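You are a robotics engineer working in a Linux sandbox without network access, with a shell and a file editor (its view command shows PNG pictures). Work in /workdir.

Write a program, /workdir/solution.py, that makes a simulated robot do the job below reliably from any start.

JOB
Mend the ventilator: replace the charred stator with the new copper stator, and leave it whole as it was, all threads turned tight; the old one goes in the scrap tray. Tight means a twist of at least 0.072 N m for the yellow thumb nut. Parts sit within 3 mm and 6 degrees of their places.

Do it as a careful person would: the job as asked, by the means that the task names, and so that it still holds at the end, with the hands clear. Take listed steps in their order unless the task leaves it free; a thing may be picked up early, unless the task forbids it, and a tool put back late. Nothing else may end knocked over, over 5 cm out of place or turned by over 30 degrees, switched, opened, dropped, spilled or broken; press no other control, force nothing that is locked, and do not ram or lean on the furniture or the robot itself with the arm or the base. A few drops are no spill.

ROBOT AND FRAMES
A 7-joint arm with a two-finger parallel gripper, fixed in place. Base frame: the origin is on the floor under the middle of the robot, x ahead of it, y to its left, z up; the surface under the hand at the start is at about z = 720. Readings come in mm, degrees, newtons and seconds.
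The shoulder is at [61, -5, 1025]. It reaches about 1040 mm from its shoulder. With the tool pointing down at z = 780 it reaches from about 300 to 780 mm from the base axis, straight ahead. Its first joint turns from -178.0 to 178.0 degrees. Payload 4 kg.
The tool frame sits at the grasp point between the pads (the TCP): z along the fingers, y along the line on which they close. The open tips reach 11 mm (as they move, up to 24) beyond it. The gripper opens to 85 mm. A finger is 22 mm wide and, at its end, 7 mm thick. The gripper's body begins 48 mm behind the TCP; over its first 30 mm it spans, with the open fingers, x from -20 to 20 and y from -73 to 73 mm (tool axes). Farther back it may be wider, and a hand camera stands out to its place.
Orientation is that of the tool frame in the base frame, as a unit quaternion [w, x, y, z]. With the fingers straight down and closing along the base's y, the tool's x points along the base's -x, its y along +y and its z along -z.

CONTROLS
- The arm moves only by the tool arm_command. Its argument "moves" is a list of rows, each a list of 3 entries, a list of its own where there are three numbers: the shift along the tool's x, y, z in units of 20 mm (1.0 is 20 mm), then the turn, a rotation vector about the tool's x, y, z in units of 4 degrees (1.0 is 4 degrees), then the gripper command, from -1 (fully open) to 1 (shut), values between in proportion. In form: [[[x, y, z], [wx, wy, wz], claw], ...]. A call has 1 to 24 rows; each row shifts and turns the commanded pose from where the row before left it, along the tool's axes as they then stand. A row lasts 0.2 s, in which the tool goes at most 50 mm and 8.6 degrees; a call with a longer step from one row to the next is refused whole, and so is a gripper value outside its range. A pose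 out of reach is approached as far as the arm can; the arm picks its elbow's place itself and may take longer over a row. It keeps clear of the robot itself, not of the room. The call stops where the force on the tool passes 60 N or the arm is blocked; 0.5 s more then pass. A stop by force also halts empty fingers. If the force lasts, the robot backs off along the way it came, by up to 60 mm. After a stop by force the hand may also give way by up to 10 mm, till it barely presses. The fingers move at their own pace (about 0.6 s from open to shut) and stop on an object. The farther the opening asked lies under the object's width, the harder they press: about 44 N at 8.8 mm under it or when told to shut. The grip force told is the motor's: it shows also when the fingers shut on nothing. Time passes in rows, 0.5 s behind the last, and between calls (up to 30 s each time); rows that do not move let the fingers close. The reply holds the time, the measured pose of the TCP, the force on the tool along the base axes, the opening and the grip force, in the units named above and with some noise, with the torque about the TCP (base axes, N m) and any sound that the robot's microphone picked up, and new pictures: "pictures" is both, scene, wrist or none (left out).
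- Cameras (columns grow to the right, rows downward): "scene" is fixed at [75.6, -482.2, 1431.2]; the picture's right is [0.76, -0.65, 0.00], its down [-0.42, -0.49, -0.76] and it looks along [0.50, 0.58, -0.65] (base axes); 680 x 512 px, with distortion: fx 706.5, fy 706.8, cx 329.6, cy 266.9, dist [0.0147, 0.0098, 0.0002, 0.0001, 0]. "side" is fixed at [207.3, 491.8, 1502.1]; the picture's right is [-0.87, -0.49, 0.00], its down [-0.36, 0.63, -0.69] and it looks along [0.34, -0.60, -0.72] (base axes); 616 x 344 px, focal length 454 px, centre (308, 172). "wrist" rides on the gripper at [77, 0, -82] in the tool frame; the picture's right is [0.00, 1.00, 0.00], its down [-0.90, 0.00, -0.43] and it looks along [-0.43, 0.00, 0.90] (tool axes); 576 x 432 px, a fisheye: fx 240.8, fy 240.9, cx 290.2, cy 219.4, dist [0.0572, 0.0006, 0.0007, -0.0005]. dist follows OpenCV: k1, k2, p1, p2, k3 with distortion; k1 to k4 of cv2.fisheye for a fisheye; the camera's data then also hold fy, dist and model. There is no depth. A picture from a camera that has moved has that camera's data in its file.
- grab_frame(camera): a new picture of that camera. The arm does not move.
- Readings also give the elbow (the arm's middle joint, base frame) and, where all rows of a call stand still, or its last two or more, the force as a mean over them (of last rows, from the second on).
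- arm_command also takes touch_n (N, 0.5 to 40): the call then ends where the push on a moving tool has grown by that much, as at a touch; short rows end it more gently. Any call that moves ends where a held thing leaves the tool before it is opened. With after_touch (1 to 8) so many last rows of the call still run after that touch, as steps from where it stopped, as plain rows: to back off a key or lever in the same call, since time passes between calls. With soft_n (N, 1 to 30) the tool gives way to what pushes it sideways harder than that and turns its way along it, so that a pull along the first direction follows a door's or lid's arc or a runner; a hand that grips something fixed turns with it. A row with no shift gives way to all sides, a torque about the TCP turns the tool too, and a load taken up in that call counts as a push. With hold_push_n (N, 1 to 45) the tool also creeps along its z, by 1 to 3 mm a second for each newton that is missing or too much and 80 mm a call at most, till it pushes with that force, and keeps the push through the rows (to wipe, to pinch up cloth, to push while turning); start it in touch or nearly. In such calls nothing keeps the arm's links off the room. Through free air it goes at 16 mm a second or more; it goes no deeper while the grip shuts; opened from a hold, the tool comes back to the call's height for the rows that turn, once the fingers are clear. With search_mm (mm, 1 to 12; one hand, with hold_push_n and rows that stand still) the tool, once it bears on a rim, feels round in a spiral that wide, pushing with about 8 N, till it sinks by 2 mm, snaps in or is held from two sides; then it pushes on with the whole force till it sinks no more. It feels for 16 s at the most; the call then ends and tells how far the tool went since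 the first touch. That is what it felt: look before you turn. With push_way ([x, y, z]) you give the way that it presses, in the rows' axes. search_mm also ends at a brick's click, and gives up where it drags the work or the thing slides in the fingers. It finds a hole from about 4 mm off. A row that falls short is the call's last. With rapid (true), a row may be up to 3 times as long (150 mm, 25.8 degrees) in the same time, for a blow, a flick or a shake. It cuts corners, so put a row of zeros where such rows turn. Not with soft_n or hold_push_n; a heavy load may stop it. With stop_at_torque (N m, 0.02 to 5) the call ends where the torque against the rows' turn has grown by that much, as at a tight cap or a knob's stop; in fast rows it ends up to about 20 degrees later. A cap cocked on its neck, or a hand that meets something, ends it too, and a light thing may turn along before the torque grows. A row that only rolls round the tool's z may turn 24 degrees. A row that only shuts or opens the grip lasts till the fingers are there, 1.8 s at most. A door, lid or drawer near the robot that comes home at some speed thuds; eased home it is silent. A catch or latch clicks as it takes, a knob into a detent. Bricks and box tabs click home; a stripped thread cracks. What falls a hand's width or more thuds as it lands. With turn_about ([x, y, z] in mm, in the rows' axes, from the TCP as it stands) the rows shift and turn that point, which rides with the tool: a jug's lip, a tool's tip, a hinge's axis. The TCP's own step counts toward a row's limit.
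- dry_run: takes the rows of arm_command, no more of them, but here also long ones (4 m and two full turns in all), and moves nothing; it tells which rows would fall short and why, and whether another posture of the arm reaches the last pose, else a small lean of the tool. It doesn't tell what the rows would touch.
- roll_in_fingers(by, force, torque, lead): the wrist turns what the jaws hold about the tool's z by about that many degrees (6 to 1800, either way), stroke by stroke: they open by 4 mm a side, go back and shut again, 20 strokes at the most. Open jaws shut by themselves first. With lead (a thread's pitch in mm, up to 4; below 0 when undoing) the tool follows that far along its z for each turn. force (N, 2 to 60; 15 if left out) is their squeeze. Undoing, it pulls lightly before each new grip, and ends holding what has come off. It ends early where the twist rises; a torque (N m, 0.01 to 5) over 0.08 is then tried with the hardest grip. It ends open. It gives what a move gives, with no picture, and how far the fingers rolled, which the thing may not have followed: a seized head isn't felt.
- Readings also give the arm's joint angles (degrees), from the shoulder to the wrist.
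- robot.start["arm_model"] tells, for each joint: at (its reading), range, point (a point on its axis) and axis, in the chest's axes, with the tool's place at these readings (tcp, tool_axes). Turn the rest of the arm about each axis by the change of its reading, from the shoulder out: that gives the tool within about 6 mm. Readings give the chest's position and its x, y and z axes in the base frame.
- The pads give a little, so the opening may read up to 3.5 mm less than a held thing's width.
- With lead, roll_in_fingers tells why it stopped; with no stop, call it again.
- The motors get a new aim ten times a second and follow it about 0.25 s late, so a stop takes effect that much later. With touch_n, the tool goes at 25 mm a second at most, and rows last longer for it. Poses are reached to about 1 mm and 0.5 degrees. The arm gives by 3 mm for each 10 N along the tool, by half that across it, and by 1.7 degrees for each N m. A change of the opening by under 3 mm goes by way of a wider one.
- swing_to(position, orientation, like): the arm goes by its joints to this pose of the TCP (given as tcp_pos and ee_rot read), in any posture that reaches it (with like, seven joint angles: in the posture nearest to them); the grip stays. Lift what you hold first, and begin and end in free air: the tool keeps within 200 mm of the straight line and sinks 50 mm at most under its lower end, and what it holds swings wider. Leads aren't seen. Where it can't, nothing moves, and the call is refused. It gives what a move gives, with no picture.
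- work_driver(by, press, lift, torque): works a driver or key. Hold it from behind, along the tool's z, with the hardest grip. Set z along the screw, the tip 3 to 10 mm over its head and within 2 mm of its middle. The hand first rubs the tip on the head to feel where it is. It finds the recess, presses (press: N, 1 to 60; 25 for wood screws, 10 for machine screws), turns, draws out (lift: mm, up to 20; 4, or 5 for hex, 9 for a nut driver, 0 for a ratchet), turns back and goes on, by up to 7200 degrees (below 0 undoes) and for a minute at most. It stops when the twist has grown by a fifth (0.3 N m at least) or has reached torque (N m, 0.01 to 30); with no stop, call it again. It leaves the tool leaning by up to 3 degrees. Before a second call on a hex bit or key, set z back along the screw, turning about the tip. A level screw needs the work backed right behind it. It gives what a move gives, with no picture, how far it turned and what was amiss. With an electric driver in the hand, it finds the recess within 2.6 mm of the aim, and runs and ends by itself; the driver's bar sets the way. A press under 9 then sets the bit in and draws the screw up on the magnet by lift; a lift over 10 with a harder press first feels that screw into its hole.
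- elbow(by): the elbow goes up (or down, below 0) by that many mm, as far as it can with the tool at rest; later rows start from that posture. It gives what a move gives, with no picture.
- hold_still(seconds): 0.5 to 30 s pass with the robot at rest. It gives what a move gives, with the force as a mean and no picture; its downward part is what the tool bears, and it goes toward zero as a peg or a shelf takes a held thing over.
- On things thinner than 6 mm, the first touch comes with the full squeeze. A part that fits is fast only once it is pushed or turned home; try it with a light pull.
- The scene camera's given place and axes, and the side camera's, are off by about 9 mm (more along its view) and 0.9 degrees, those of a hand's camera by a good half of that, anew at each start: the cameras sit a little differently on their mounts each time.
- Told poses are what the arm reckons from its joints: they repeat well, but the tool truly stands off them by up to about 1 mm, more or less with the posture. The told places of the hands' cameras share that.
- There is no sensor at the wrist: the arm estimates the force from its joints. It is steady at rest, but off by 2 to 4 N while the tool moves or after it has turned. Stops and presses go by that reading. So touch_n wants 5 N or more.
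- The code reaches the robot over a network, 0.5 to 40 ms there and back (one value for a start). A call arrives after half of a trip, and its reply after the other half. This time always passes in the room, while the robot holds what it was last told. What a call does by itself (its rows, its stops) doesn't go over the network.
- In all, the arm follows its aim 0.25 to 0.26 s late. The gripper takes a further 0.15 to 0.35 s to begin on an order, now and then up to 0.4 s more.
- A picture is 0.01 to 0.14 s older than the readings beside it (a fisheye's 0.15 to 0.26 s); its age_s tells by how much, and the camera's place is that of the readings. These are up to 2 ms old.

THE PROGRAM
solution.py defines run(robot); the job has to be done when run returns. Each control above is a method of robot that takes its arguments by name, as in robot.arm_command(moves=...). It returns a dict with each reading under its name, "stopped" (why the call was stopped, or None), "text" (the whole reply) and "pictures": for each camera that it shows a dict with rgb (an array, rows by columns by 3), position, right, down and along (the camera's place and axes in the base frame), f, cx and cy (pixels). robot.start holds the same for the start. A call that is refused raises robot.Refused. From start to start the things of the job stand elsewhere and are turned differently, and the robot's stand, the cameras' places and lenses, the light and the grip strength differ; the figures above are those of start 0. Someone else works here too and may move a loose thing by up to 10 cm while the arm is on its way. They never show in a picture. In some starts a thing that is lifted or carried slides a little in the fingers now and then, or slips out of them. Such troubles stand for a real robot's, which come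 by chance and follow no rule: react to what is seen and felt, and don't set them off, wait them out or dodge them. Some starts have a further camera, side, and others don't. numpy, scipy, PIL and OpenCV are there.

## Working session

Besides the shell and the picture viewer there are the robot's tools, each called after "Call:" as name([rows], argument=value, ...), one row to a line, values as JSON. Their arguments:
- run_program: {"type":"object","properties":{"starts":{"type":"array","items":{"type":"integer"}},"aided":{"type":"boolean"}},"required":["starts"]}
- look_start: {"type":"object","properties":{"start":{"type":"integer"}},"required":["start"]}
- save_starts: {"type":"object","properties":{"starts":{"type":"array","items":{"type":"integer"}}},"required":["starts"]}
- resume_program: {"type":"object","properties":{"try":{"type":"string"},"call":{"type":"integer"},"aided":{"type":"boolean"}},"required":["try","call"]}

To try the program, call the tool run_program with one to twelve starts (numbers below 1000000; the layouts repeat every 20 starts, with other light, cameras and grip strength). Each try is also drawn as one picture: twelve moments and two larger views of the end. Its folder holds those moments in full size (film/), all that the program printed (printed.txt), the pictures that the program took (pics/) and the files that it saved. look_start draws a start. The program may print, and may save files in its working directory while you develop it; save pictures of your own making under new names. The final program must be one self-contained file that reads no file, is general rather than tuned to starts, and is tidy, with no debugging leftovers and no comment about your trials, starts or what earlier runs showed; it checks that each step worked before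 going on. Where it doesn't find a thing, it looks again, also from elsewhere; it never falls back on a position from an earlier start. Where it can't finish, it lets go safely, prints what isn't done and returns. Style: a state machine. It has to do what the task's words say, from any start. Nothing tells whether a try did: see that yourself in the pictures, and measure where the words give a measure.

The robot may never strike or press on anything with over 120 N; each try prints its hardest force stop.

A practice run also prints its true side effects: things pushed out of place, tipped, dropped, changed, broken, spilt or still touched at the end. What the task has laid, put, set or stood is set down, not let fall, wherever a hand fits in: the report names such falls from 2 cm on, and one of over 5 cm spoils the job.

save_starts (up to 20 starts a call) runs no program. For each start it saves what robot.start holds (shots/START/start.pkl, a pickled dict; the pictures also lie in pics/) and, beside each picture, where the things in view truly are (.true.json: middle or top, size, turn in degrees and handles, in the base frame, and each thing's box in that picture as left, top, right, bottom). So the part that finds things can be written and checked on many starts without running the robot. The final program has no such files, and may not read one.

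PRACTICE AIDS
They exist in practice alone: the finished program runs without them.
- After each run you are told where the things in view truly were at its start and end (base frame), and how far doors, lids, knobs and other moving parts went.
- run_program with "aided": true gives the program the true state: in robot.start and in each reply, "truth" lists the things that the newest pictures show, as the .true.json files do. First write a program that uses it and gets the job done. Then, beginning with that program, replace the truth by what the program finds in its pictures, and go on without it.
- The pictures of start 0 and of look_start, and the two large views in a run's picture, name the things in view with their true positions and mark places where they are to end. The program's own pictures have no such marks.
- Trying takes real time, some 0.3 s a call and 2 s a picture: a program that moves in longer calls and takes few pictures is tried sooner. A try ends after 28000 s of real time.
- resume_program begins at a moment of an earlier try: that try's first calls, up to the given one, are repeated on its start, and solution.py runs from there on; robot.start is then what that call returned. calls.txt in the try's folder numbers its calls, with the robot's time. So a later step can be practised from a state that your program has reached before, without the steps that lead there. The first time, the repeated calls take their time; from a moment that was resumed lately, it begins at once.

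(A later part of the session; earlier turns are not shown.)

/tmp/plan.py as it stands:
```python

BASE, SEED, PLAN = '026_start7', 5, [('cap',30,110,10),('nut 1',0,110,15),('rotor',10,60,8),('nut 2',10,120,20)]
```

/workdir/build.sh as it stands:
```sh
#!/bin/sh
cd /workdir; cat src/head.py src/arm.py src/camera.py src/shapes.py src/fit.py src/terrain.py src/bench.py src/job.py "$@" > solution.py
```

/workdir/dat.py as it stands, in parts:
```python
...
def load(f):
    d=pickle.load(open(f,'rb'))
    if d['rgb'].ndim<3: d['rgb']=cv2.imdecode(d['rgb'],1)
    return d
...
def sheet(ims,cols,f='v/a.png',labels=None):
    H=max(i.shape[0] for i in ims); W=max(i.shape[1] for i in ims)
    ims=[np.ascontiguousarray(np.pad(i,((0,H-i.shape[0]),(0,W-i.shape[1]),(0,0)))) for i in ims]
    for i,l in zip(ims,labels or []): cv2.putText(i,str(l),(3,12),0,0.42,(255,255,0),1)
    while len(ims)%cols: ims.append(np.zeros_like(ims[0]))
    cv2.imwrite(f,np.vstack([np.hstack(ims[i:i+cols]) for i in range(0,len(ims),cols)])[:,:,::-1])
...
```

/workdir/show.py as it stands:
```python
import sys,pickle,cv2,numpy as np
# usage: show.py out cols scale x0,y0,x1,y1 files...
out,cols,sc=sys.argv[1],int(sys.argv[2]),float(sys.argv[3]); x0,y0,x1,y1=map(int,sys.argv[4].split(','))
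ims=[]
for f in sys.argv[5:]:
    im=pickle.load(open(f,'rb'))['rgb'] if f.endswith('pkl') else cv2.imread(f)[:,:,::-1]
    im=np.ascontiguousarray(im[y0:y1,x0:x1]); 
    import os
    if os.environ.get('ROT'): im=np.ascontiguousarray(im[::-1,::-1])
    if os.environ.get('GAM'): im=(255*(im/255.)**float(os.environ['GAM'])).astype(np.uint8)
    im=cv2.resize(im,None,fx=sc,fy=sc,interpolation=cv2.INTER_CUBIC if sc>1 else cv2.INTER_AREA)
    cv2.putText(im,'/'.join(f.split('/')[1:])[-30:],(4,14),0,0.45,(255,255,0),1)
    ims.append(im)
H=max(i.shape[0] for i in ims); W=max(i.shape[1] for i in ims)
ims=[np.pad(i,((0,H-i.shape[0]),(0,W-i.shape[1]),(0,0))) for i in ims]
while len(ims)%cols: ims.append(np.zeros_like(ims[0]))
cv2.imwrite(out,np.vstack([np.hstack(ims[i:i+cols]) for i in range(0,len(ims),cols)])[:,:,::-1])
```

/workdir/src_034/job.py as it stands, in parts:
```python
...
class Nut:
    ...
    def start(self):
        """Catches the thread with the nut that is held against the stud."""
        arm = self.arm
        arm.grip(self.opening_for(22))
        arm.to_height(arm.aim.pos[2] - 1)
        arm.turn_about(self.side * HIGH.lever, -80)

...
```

View /workdir/v/s310.png

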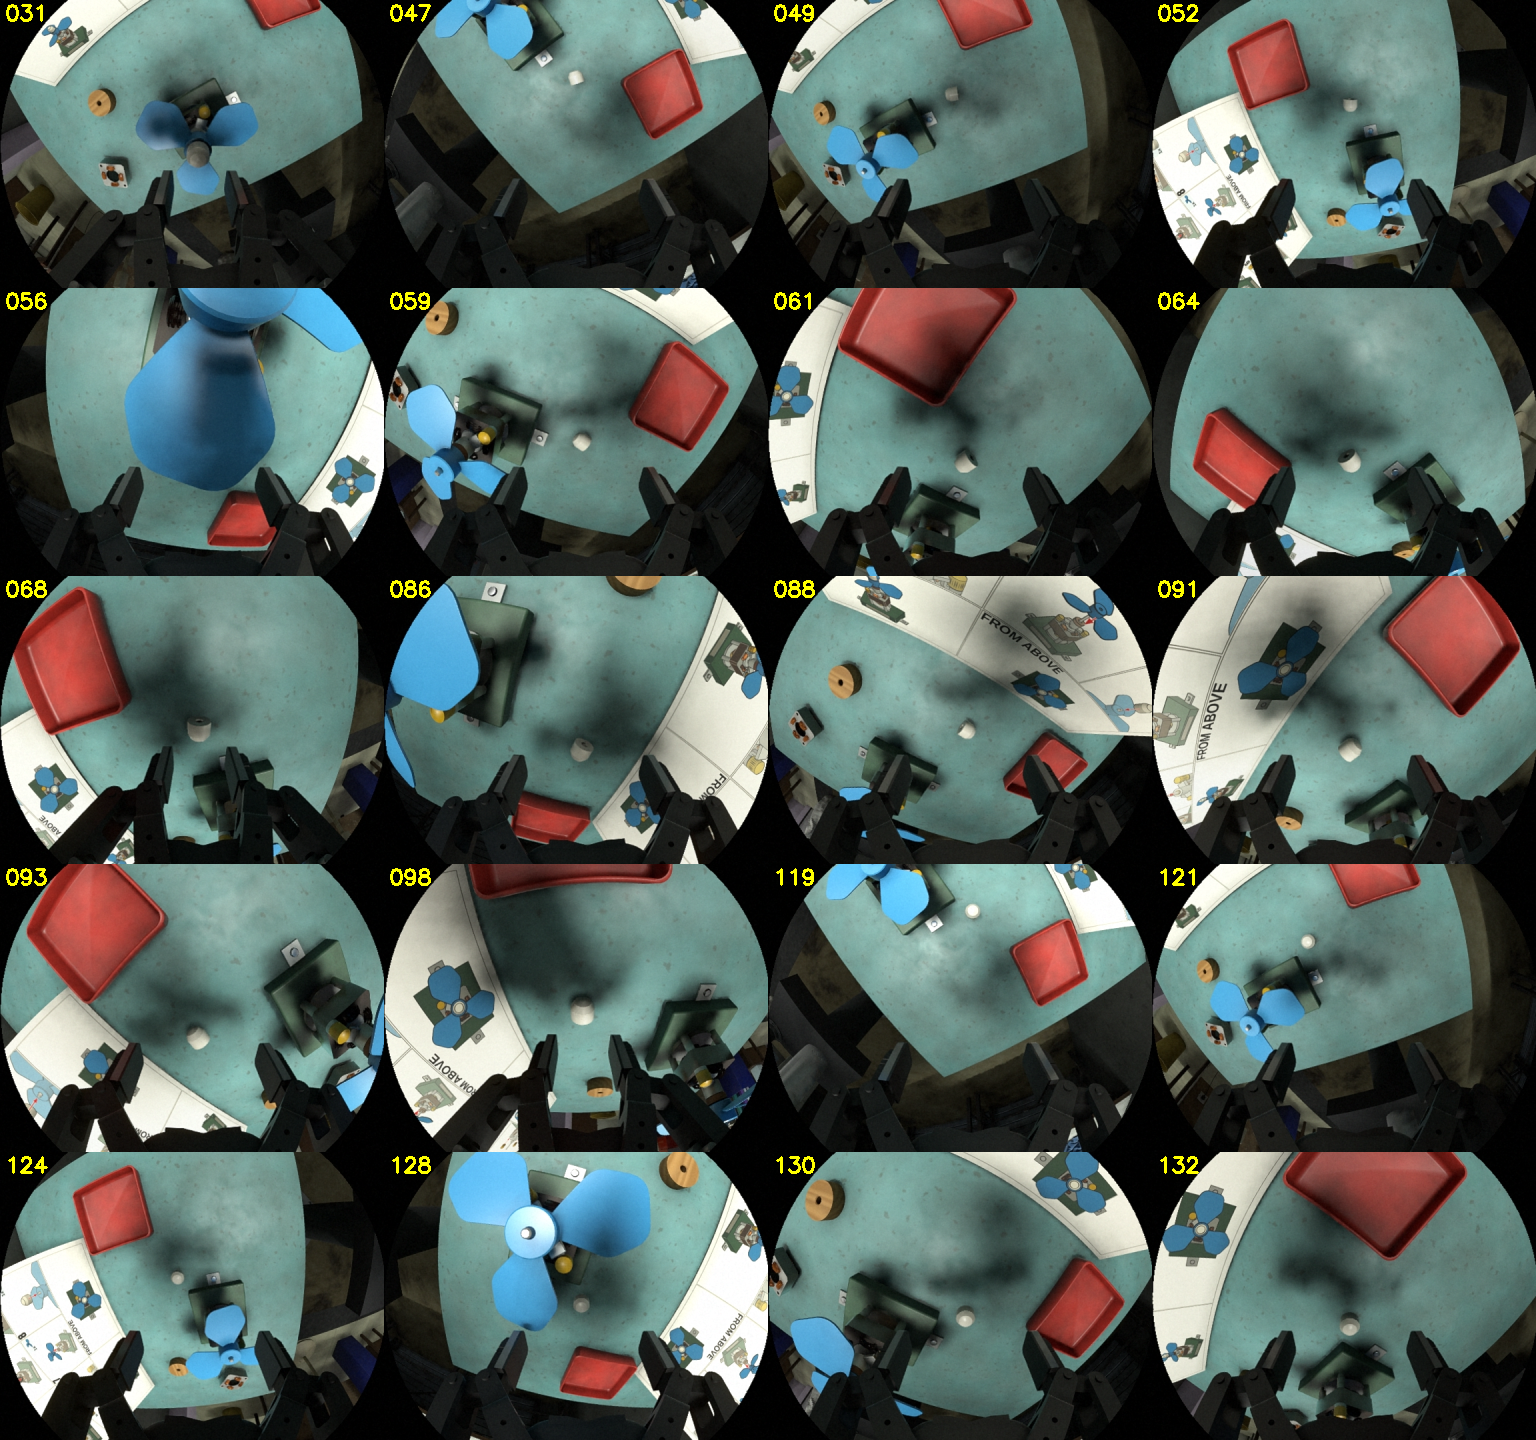

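```bash
cd /workdir && sed -n 110,242p runs/038_start310/calls.txt | awk '{printf "%s:%s:%s  ", $1,$2,substr($4,1,3)} END{print ""}'; python3 - <<'E'
import glob,cv2,numpy as np,os,json
fs=sorted(glob.glob('runs/038_start310/pics/*_wrist.png'))[28:]
for f in sorted(glob.glob('runs/038_start310/pics/*_wrist.json'))[8:]:
    d=json.load(open(f)); print(os.path.basename(f)[:3], d['position'], np.round(d['along'],2))
ims=[]
for f in [f for f in fs if os.path.basename(f)[:3] in('135','139','158','179','199','220','241','240','239')]:
    im=cv2.imread(f)
    cv2.putText(im,os.path.basename(f)[:3],(5,20),0,0.7,(0,255,255),2); ims.append(im)
ims=ims[:6]
cv2.imwrite('v/s310b.png',np.vstack([np.hstack(ims[i:i+3]) for i in range(0,6,3)]))
E
```

```text
110:276.8:arm  111:277.5:arm  112:278.6:arm  113:279.7:arm  114:282.0:arm  115:284.4:arm  116:285.4:arm  117:286.3:arm  118:292.3:arm  119:293.0:arm  120:296.6:arm  121:297.4:arm  122:300.8:arm  123:301.5:arm  124:305.2:arm  125:305.9:arm  126:316.7:arm  127:321.4:arm  128:322.2:arm  129:323.1:arm  130:324.3:arm  131:325.2:arm  132:327.9:arm  133:328.8:arm  134:330.8:arm  135:331.8:arm  136:332.9:arm  137:338.6:arm  138:339.3:arm  139:342.9:arm  140:343.7:arm  141:347.1:arm  142:347.8:arm  143:351.5:arm  144:352.2:arm  145:364.3:arm  146:368.9:arm  147:369.6:arm  148:370.6:arm  149:371.8:arm  150:372.7:arm  151:375.1:arm  152:377.2:arm  153:378.2:arm  154:379.1:arm  155:385.1:arm  156:385.9:arm  157:389.4:arm  158:390.2:arm  159:393.6:arm  160:394.4:arm  161:398.0:arm  162:398.8:arm  163:410.1:arm  164:414.6:arm  165:415.3:arm  166:416.4:arm  167:417.5:arm  168:418.5:arm  169:421.1:arm  170:422.0:arm  171:424.0:arm  172:425.0:arm  173:425.9:arm  174:431.7:arm  175:432.4:arm  176:435.9:arm  177:436.6:arm  178:440.1:arm  179:440.8:arm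  180:444.5:arm  181:445.2:arm  182:461.4:arm  183:466.1:arm  184:466.9:arm  185:467.9:arm  186:469.1:arm  187:470.0:arm  188:472.6:arm  189:473.6:arm  190:475.8:arm  191:476.7:arm  192:477.6:arm  193:483.4:arm  194:484.1:arm  195:487.6:arm  196:488.3:arm  197:491.8:arm  198:492.5:arm  199:496.1:arm  200:496.9:arm  201:511.1:arm  202:515.6:arm  203:516.4:arm  204:517.4:arm  205:518.6:arm  206:519.5:arm  207:522.2:arm  208:523.1:arm  209:525.3:arm  210:526.4:arm  211:527.3:arm  212:533.1:arm  213:533.8:arm  214:537.4:arm  215:538.2:arm  216:541.6:arm  217:542.4:arm  218:546.0:arm  219:546.8:arm  220:560.5:arm  221:565.2:arm  222:565.9:arm  223:567.0:arm  224:568.1:arm  225:569.1:arm  226:571.4:arm  227:573.4:arm  228:574.4:arm  229:575.3:arm  230:581.1:arm  231:581.8:arm  232:585.2:arm  233:586.0:arm  234:589.4:arm  235:590.2:arm  236:593.8:arm  237:594.6:arm  238:609.8:arm  239:614.5:arm  240:615.2:arm  241:616.6:arm  242:617.5:arm  
031 [616.9, 73.5, 1000.7] [-0.37  0.22 -0.9 ]
047 [586.5, -14.6, 1000.7] [-0.24 -0.35 -0.9 ]
049 [596.0, -47.4, 1001.2] [-0.39  0.18 -0.9 ]
052 [564.3, -63.2, 1000.7] [ 0.1   0.42 -0.9 ]
056 [549.9, 89.1, 887.1] [ 0.1  -0.42 -0.9 ]
059 [673.0, 28.0, 935.7] [-0.4  -0.17 -0.9 ]
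061 [633.4, -104.2, 886.1] [-0.24  0.36 -0.9 ]
064 [496.7, -88.1, 886.0] [ 0.32  0.3  -0.9 ]
068 [555.6, -86.6, 876.9] [ 0.11  0.41 -0.9 ]
086 [655.4, 153.7, 886.4] [ 0.15 -0.4  -0.9 ]
088 [783.7, 107.0, 934.0] [-0.37 -0.21 -0.9 ]
091 [760.2, -28.8, 885.8] [-0.28  0.33 -0.9 ]
093 [621.9, -28.3, 885.9] [ 0.28  0.33 -0.9 ]
098 [682.2, -50.4, 853.9] [ 0.05  0.65 -0.76]
119 [579.7, -4.0, 1002.3] [-0.23 -0.36 -0.9 ]
121 [589.6, -37.7, 1001.9] [-0.4   0.17 -0.9 ]
124 [558.7, -53.1, 1001.5] [ 0.1   0.42 -0.9 ]
128 [578.2, 126.8, 936.7] [ 0.14 -0.41 -0.9 ]
130 [705.7, 75.4, 902.2] [-0.38 -0.21 -0.9 ]
132 [678.0, -60.0, 887.0] [-0.27  0.34 -0.9 ]
135 [540.0, -54.4, 937.2] [ 0.29  0.32 -0.9 ]
139 [665.3, -30.2, 874.6] [-0.3  0.3 -0.9]
148 [579.2, 126.3, 936.0] [ 0.14 -0.41 -0.9 ]
150 [706.5, 73.9, 901.3] [-0.38 -0.2  -0.9 ]
152 [677.7, -60.6, 887.1] [-0.27  0.34 -0.9 ]
154 [539.5, -55.6, 936.5] [ 0.3   0.32 -0.9 ]
158 [665.2, -30.3, 873.6] [-0.3  0.3 -0.9]
169 [580.0, 127.7, 934.9] [ 0.13 -0.41 -0.9 ]
171 [706.0, 75.0, 900.1] [-0.38 -0.21 -0.9 ]
173 [676.3, -60.0, 886.0] [-0.26  0.34 -0.9 ]
175 [539.3, -53.4, 935.6] [ 0.29  0.31 -0.9 ]
179 [664.1, -30.1, 872.7] [-0.3  0.3 -0.9]
189 [579.8, 127.5, 934.7] [ 0.13 -0.42 -0.9 ]
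191 [706.3, 73.7, 899.8] [-0.38 -0.2  -0.9 ]
193 [676.3, -60.3, 886.9] [-0.26  0.34 -0.91]
195 [538.9, -53.2, 936.9] [ 0.29  0.31 -0.91]
199 [664.7, -30.9, 873.0] [-0.3  0.3 -0.9]
210 [578.2, 129.0, 934.1] [ 0.14 -0.42 -0.9 ]
212 [705.9, 76.3, 900.4] [-0.38 -0.21 -0.9 ]
214 [676.6, -58.3, 887.2] [-0.26  0.33 -0.91]
216 [539.4, -52.6, 936.4] [ 0.29  0.31 -0.91]
220 [665.3, -29.0, 874.1] [-0.3   0.29 -0.91]
230 [579.2, 126.8, 934.9] [ 0.13 -0.41 -0.9 ]
233 [706.6, 74.0, 900.1] [-0.38 -0.2  -0.9 ]
235 [676.9, -60.0, 886.1] [-0.26  0.34 -0.9 ]
237 [539.3, -54.4, 935.8] [ 0.29  0.32 -0.9 ]
241 [664.5, -30.3, 873.1] [-0.3  0.3 -0.9]
251 [578.2, 127.5, 934.4] [ 0.14 -0.42 -0.9 ]
253 [705.5, 75.9, 900.3] [-0.38 -0.21 -0.9 ]
255 [676.5, -59.7, 886.6] [-0.26  0.33 -0.91]
258 [538.9, -53.2, 935.9] [ 0.29  0.31 -0.91]
261 [664.0, -29.7, 873.6] [-0.3   0.3  -0.91]
271 [578.2, 128.6, 935.0] [ 0.14 -0.42 -0.9 ]
273 [706.1, 75.5, 900.2] [-0.38 -0.21 -0.9 ]
275 [675.7, -59.1, 887.6] [-0.26  0.33 -0.91]
277 [538.4, -52.9, 936.7] [ 0.3   0.31 -0.9 ]
281 [664.2, -29.5, 873.9] [-0.3   0.3  -0.91]
```

View /workdir/v/s310b.png

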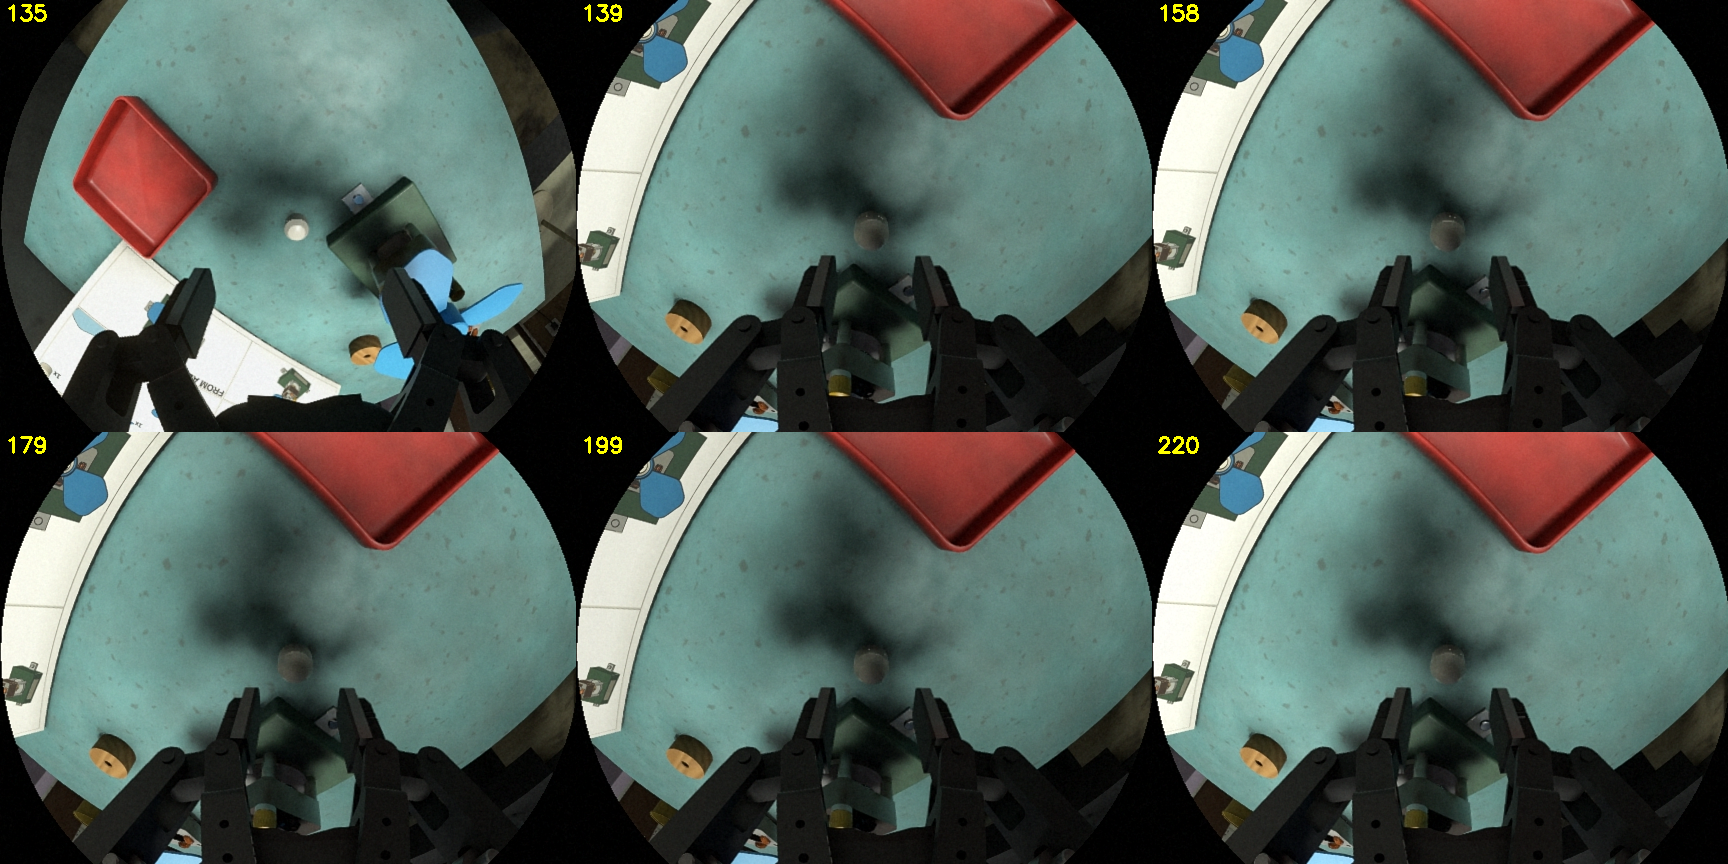

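```bash
cd /workdir && cp -r src src_038 && cat > solution.py <<'E'
def run(robot):
    print(robot.start['text'][:1500])
    r = robot.arm_command(moves=[[[0,0,0],[0,0,0],1]]*2, pictures='both')
    print(r['text'][:1200])
    for t in r.get('truth', []):
        if 'cap' in t['name']: print(t)
E
```

```text
(no output)
```

Call:
resume_program(try="038_start310", call=115, aided=true)

```text
start 310: the program ran to its end; ended at 286 s after 1 calls; force stops 0; side effects: cf impeller is still touched; cf nose is still touched; picture: runs/039_start310/film.png
truly, at the start (base frame, mm): copper stator middle [542.0, 319.0, 739.0], turned 148.0 degrees; small rotor middle [550.0, 115.0, 799.0], turned -90.0 degrees; bearing bridge middle [550.0, 115.0, 801.0], turned -90.0 degrees; blue impeller middle [550.0, 104.0, 835.0], turned -90.0 degrees; yellow thumb nut middle [527.0, 138.0, 799.0], turned -90.0 degrees; white nose cap middle [550.0, 115.0, 857.0], turned -90.0 degrees; charred stator middle [550.0, 115.0, 777.0], turned -90.0 degrees; scrap top [690.0, -115.0, 724.0], turned -90.0 degrees
truly, at the end (base frame, mm): copper stator middle [542.0, 319.0, 739.0], turned 148.0 degrees; small rotor middle [550.0, 115.0, 799.0], turned -89.0 degrees; bearing bridge middle [550.0, 115.0, 801.0], turned -90.0 degrees; brown oil collar middle [550.0, 115.0, 818.0], turned -90.0 degrees; blue impeller middle [550.0, 104.0, 835.0], turned -89.0 degrees; white nose cap middle [612.0, 25.0, 731.0], turned -138.0 degrees; charred stator middle [550.0, 115.0, 777.0], turned -90.0 degrees; scrap top [690.0, -115.0, 724.0], turned -90.0 degrees; scrap tray middle [690.0, -115.0, 734.0], turned -90.0 degrees; rotor rest middle [670.0, 245.0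, 731.0], turned -90.0 degrees; ventilator leaflet middle [864.0, 115.0, 853.0], turned -90.0 degrees
time_s: 284.4
tcp_pos: [612.6, 24.7, 752.0]
ee_rot: [-0.003, 0.925, -0.381, -0.005]
force: [-0.7, 0.5, -0.2]
mean force: [-0.91, 0.31, 0.2]
wrist_torque: [0.0, -0.09, 0.05]
grip_width: 50.3
grasp_force: 0.0
joint angles: [-0.1, 52.3, -4.0, 82.6, 3.8, 45.6, -49.8]
elbow: [393.2, -6.1, 1281.9]
joints allow a turn about the tool's z of: [170.0, -270.0]
chest position: [-0.2, -0.1, 1024.7]
chest axes: [[1.0, 0.0, 0.0], [0.0, 1.0, 0.0], [0.0, 0.0, 1.0]]
time_s: 286.0
tcp_pos: [612.6, 24.6, 751.9]
ee_rot: [-0.003, 0.925, -0.381, -0.004]
force: [0.2, -0.7, -0.3]
mean force: [-0.38, -0.51, 0.13]
wrist_torque: [0.22, 0.03, 0.09]
grip_width: 22.6
grasp_force: 34.9
joint angles: [-0.1, 52.3, -4.0, 82.7, 3.8, 45.4, -49.8]
elbow: [392.0, -6.0, 1283.0]
joints allow a turn about the tool's z of: [170.0, -270.0]
chest position: [-0.2, -0.1, 1024.7]
chest axes: [[1.0, 0.0, 0.0], [0.0, 1.0, 0.0], [0.0, 0.0, 1.0]]
{'name': 'white nose cap', 'centre': [612.0, 25.0, 731.0], 'size': [23.0, 23.0, 21.0], 'yaw': -138.0, 'tilt': 0, 'foot_top_z': [720.0, 742.0]}
```

View /workdir/runs/038_start308/film.png

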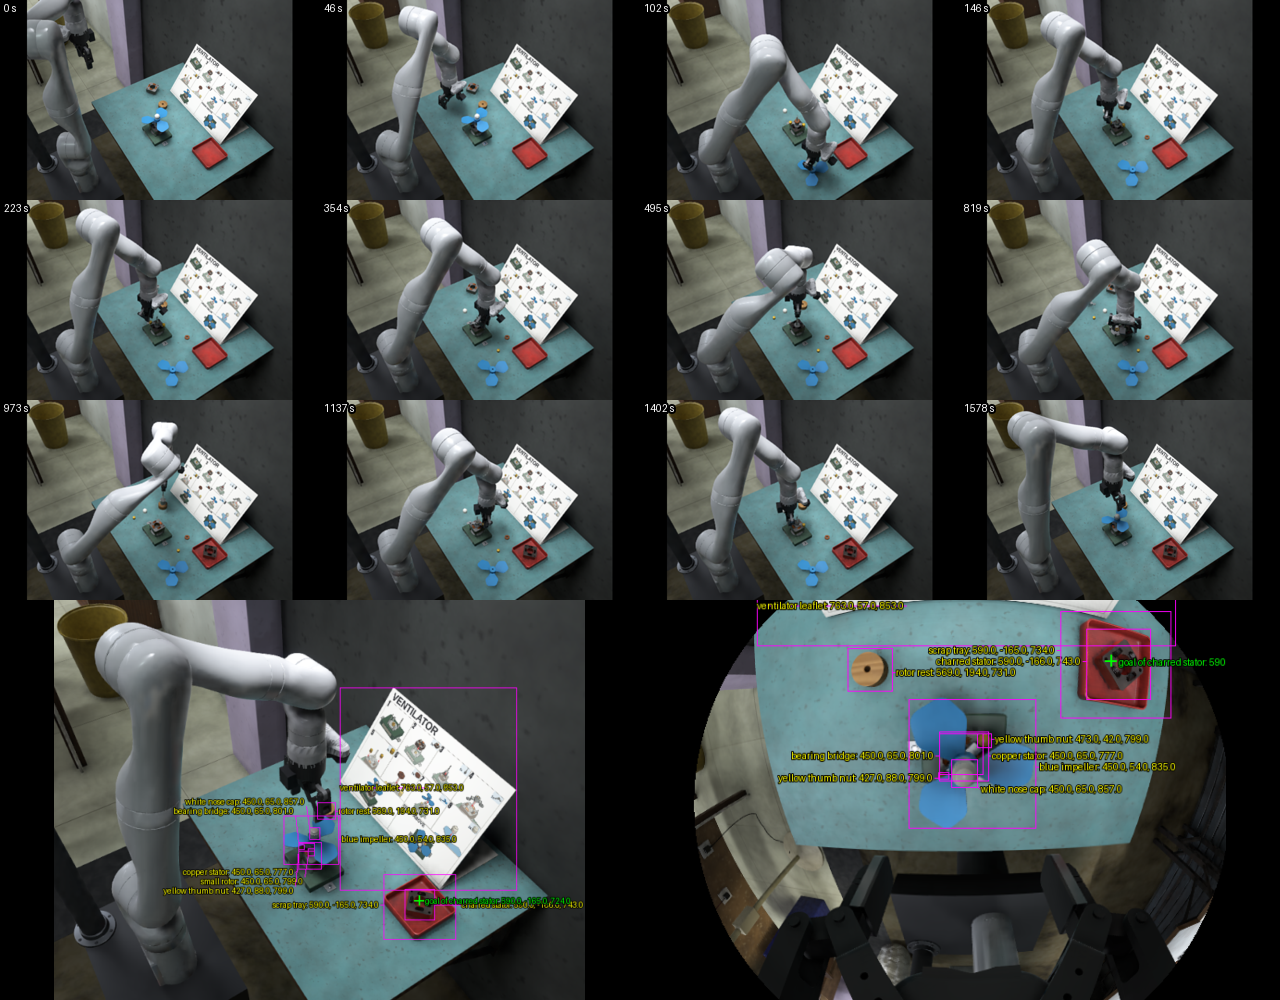

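```bash
cd /workdir; cat > x_sheet.py <<'E'
import glob,cv2,numpy as np,os,sys
run,a,b=sys.argv[1],int(sys.argv[2]),int(sys.argv[3]); w=int(sys.argv[4]) if len(sys.argv)>4 else 256
fs=sorted(glob.glob(f'runs/{run}/pics/*_wrist.png'))
print(len(fs)); ims=[]; cols=1536//w
for i,f in list(enumerate(fs))[a:b]:
    im=cv2.resize(cv2.imread(f),(w,w*3//4),interpolation=cv2.INTER_AREA)
    cv2.putText(im,f"{i}:"+os.path.basename(f)[:3],(3,14),0,0.5,(0,255,255),1); ims.append(im)
while len(ims)%cols: ims.append(ims[0]*0)
cv2.imwrite('v/sheet.png',np.vstack([np.hstack(ims[i:i+cols]) for i in range(0,len(ims),cols)]))
E
for s in 300 306 307 308; do ls runs/038_start$s/pics/*wrist.png | wc -l; done; python3 x_sheet.py 038_start308 8 72 192; cat mkdrop.sh t_drop.py
```

```text
56
57
78
101
101
#!/bin/sh
# usage: mkdrop.sh BASE SEED PLAN
printf "\nBASE, SEED, PLAN = '%s', %s, %s\n" "$1" "$2" "$3" > /tmp/plan.py
./build.sh dev.py && cat /tmp/plan.py t_drop.py >> solution.py


_rng = np.random.default_rng(SEED)
@_hook(Repair, 'destination')
def _(old, j):
    if not _S.get('drop'): return old(j)
    _S['drop'] = 0
    a, b = j.arm, j.bench
    pitch = _S['pitch']
    hands = b.free_places(45, lambda p: [b.hand_at(p + _S['high'] * Z, b.held.origin, a.bearing(p) + (100 if pitch > 30 else 135), pitch)])
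    h = b.first_in_reach(hands); d = spin(_rng.uniform(0, 360))[:, 0] * _S['speed']
    b.travel(b.cleared(replace(h, pos=h.pos - 3 * d)))
    goal = replace(a.aim, pos=a.aim.pos + 4 * d)
    rows = a.rows_along([goal], _S['speed'] + 0.1)
    for r in rows[1:]: r[2] = claw_for(a.gripped + 25)
    a.aim = goal; a.send(rows + [[STILL, STILL, rows[-1][2]]] * 3); say('DROPPED', j.name, pitch, a.pos - b.centre, loud=True)
    a.grip(0.0); a.grip(0.0)
    raise Setback('dropped')
def run(robot):
    import glob
    t = robot.start['time_s']
    f = min(glob.glob(f'/workdir/runs/{BASE}/snap*.pk'), key=lambda f: abs(float(f.split('snap')[1][:-3]) - t))
    j = restore(robot, f)
    for name, pitch, high, speed in PLAN:
        _S.update(drop=1, pitch=pitch, high=high, speed=speed)
        j.steps = [(name, 'rest' if name == 'rotor' else 'table')]; j.placed.discard(name); j.rounds.clear()
        j.withdraw = lambda: State.END
        guarded(j.run)
        if j.bench.load: j.bench.put(j.bench.carried())
        say('RESULT', name, 'ok' if not j.steps else 'FAILED', sum(j.rounds.values()), loud=True)
```

View /workdir/v/sheet.png

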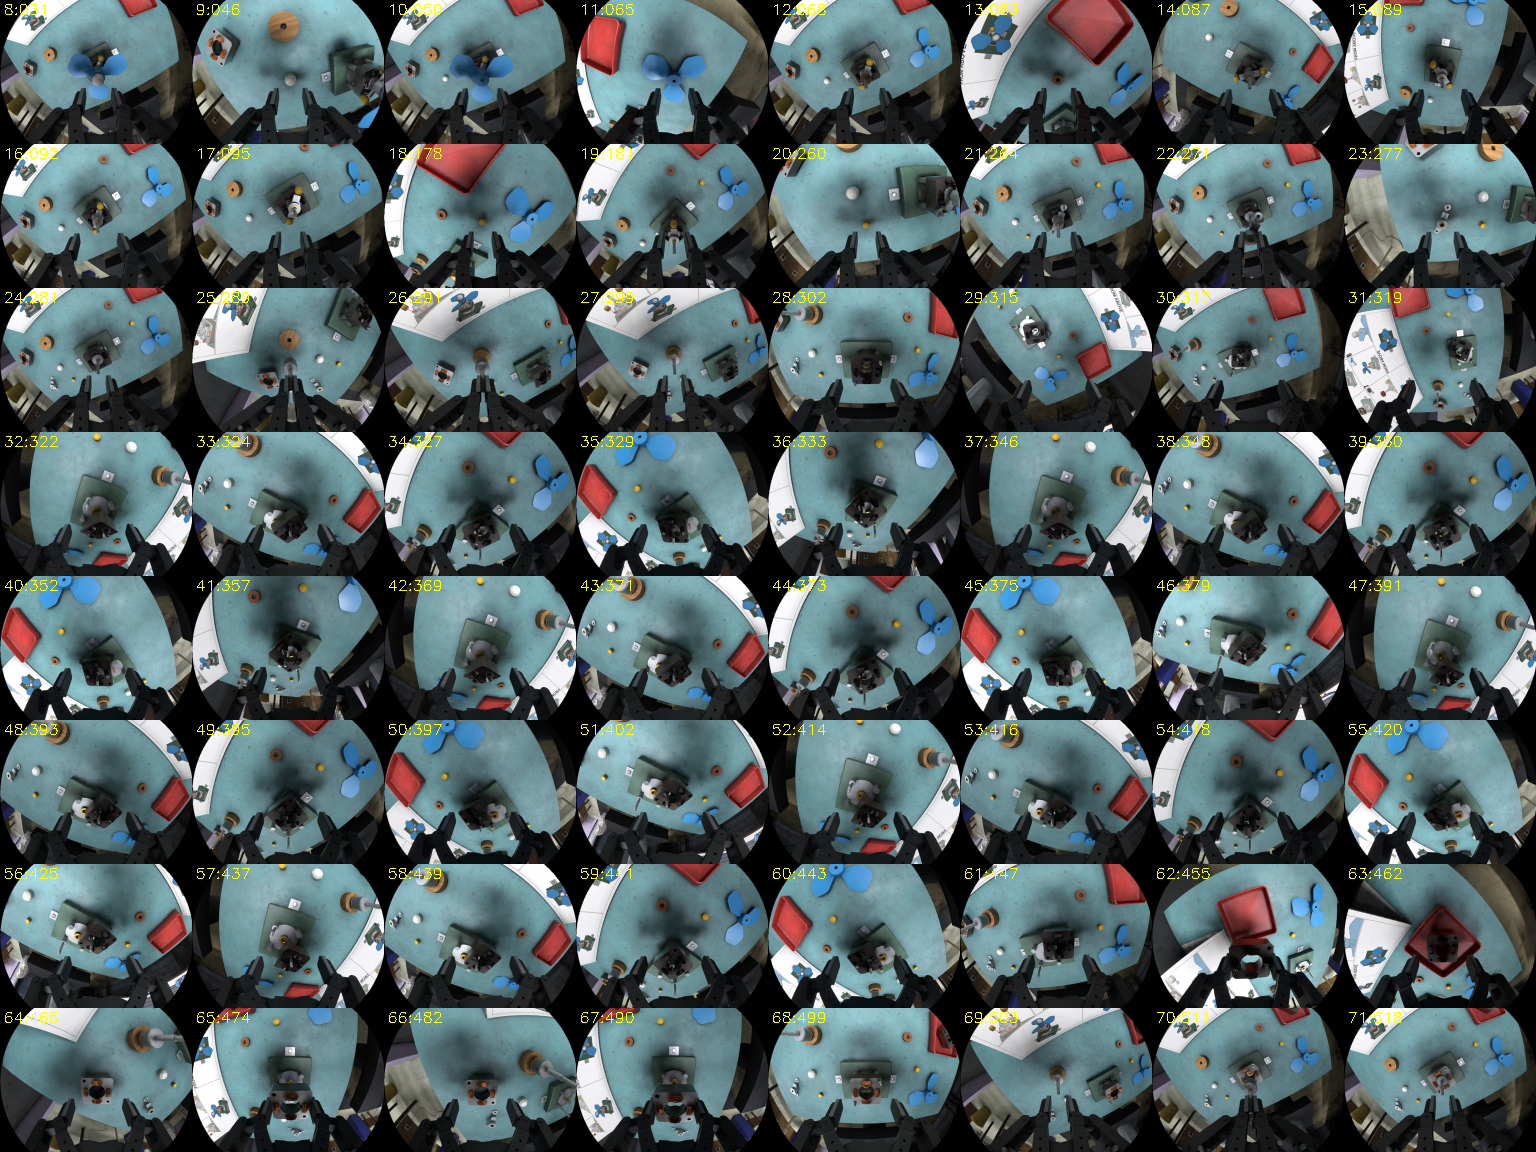

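```bash
cd /workdir && ls runs/038_start308/film; python3 - <<'E'
import glob,cv2,numpy as np,os
for run,box in (('038_start308',None),('038_start306',None)):
    fs=sorted(glob.glob(f'runs/{run}/film/*.png'))
    ims=[cv2.imread(f,0).astype(np.float32) for f in fs]
    ref=ims[0]
    # patch on the bright sheet, far right part
    m=(cv2.blur(ref,(25,25))>170).astype(np.uint8)
    ys,xs=np.nonzero(m); k=np.argsort(xs)[int(len(xs)*0.85)]; x=xs[k]; y=int(np.median(ys[xs==x]))
    for f,im in zip(fs,ims):
        if im.shape!=ref.shape: continue
        r=cv2.matchTemplate(im[y-35:y+35,x-35:x+35],ref[y-22:y+22,x-22:x+22],cv2.TM_CCOEFF_NORMED); _,b,_,l=cv2.minMaxLoc(r)
        print(run,os.path.basename(f),round(b,2),l[0]-13,l[1]-13)
E
python3 show.py v/a.png 3 0.9 0,0,576,432 runs/038_start308/pics/{315,324,333,397,455,462}_wrist.png; grep -n "" runs/038_start308/calls.txt | sed -n 380,400p | cut -d: -f2 | tr '\n' ';'
```

```text
00_0s.png
01_46s.png
02_102s.png
03_146s.png
04_223s.png
05_354s.png
06_495s.png
07_819s.png
08_973s.png
09_1137s.png
10_1402s.png
11_1578s.png
038_start308 00_0s.png 1.0 0 0
038_start308 01_46s.png 0.98 0 0
038_start308 02_102s.png 0.98 0 0
038_start308 03_146s.png 0.98 0 0
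038_start308 04_223s.png 0.98 0 0
038_start308 05_354s.png 0.98 0 0
038_start308 06_495s.png 0.98 0 0
038_start308 07_819s.png 0.98 0 0
038_start308 08_973s.png 0.98 0 0
038_start308 09_1137s.png 0.98 0 0
038_start308 10_1402s.png 0.98 0 0
038_start308 11_1578s.png 1.0 0 0
038_start306 00_0s.png 1.0 0 0
038_start306 01_41s.png 0.98 0 0
038_start306 02_81s.png 0.98 0 0
038_start306 03_121s.png 0.98 0 0
038_start306 04_185s.png 0.98 0 0
038_start306 05_265s.png 0.98 0 0
038_start306 06_333s.png 0.98 0 0
038_start306 07_472s.png 0.98 0 0
038_start306 08_653s.png 0.98 1 0
038_start306 09_812s.png 0.98 1 0
038_start306 10_956s.png 0.98 1 0
038_start306 11_1114s.png 1.0 1 0
380 827.8 s arm_command;381 828.8 s arm_command;382 829.7 s arm_command;383 833.2 s arm_command;384 834.8 s arm_command;385 836.5 s arm_command;386 837.5 s arm_command;387 838.2 s arm_command;388 841.8 s arm_command;389 842.5 s arm_command;390 846.0 s arm_command;391 846.7 s arm_command;392 850.2 s arm_command;393 850.9 s arm_command;394 854.4 s arm_command;395 855.1 s arm_command;396 874.7 s arm_command;397 879.4 s arm_command;398 880.1 s arm_command;399 881.3 s arm_command;400 882.3 s arm_command;
```

View /workdir/v/a.png

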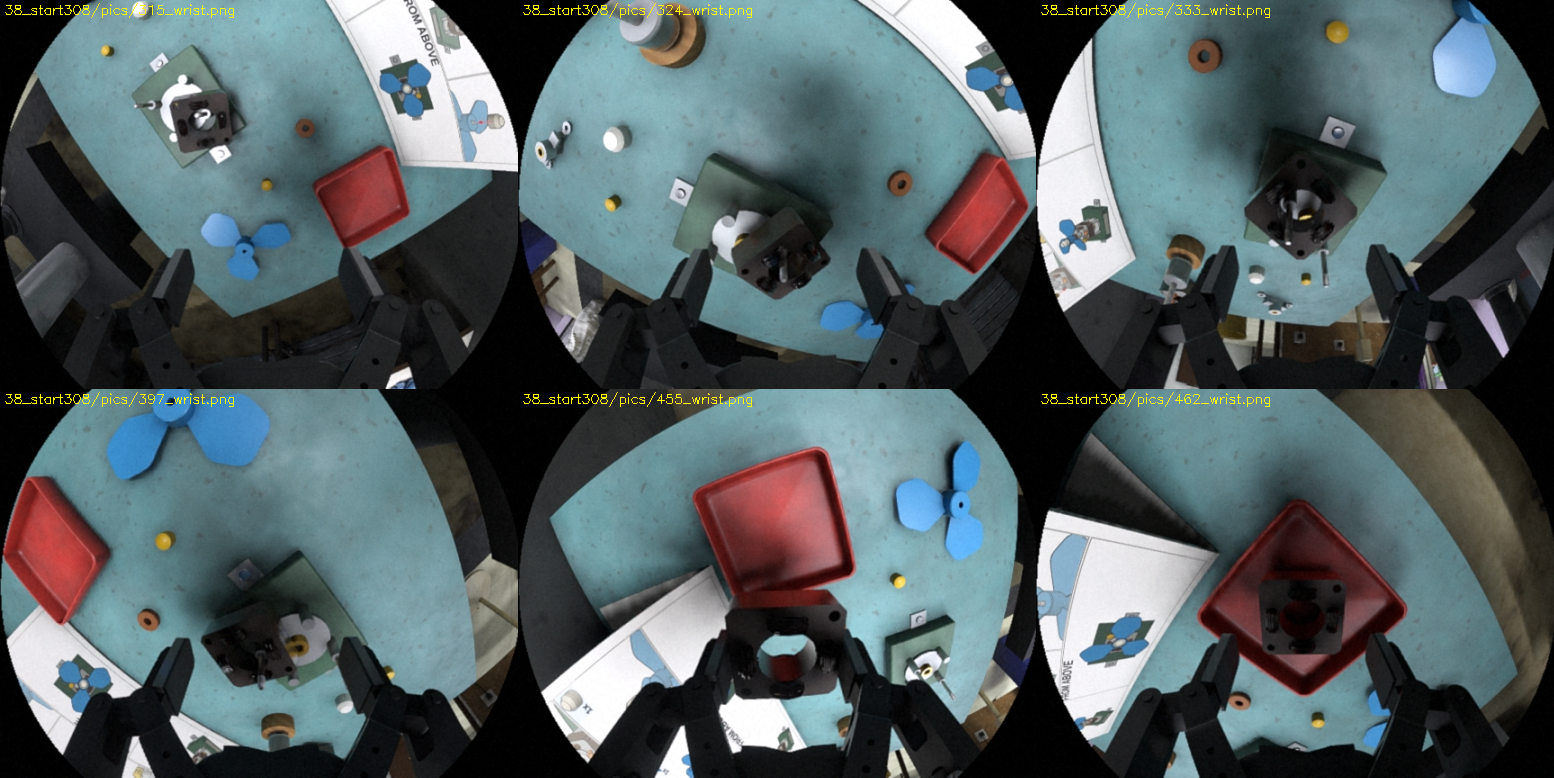

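```bash
cd /workdir; grep -h "SETBACK" runs/03[124]_*/detail.txt | grep -i "slipped" | cut -c1-150; for f in runs/03[124]_*/detail.txt runs/026_*/detail.txt; do grep -B3 "slipped" $f | grep "left the tool" | cut -c1-60 | sed "s|^|$f |"; done; cat t_tight.py; python3 x_sheet.py 038_start307 8 78 154
```

```text
t=701 SETBACK INSERT [('new stator', 'ventilator')] it slipped out of the fingers at [ -0.    1.5 148. ]
t=626 SETBACK INSERT [('bridge', 'ventilator')] it slipped out of the fingers at [ -20.1 -172.   177.3]
t=731 SETBACK LIFT [('bridge', 'ventilator')] it slipped out of the fingers at [-38.7 238.   71.5]
t=482 SETBACK LIFT [('bridge', 'table')] it slipped out of the fingers at [  0.3   0.4 173.4]
t=511 SETBACK INSERT [('rotor', 'rest')] it slipped out of the fingers at [ 59.4 103.7 230.7]
runs/031_start109/detail.txt    t=701 n=9 p=[449.7 -33.3 867.7] e=[0. 0. 0.] y=91.0 pi=0 
runs/031_start114/detail.txt    t=626 n=12 p=[ 430.  -156.   897.2] e=[0. 0. 0.] y=118.8 
runs/034_start207/detail.txt    t=482 n=13 p=[449.8  15.6 892.9] e=[0. 0. 0.] y=157.0 pi=
runs/034_start225/detail.txt    t=511 n=10 p=[559.4 118.2 950.4] e=[0. 0. 0.] y=118.0 pi=
runs/026_start3/detail.txt    t=93 n=11 p=[451.2 -96.6 785.3] e=[0. 0. 0.] y=121.6 pi=-

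def run(robot):
    import glob
    t = robot.start['time_s']
    f = min(glob.glob(f'/workdir/runs/{BASE}/snap*.pk'), key=lambda f: abs(float(f.split('snap')[1][:-3]) - t))
    j = restore(robot, f); a = j.arm
    def true(n):
        a.picture()
        return [t['yaw'] for t in a.reply['truth'] if 'nut' in t['name'] and apart(np.array(t['centre']), n.seat) < 8]
    def twist(n):
        r = []
        for _ in range(3):
            a.send(a.still_rows(1)); r.append(a.reply['wrist_torque'][2] + np.cross((a.pos - n.seat) / 1000, a.reply['force'])[2])
        return np.mean(r)
    def stroke(n, squeeze, angle):
        lever = n.side * FIRM.lever
        a.grip(n.opening_for(squeeze)); a.turn_about(lever, -angle); on, gf = twist(n), a.squeeze
        a.grip(20.0); off = twist(n); a.turn_about(lever, angle)
        return f'{true(n)}:{on - off:.3f}({gf:.0f}N)'
    for name in NUTS:
        n = j.nuts[name]
        j.bench.travel(n.hand(0, n.yaw, n.top + 30, 22.0)); print(name, 'as left', true(n))
        n.take_up(FIRM, UNDO); [n.wrench(UNDO, 30) for _ in range(4)]; print('  loosened', true(n))
        n.take_up(FIRM, DO_UP); print('  in', *[stroke(n, 32, 15) for _ in range(12)])
        a.to_height(n.top + 30)
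78
```

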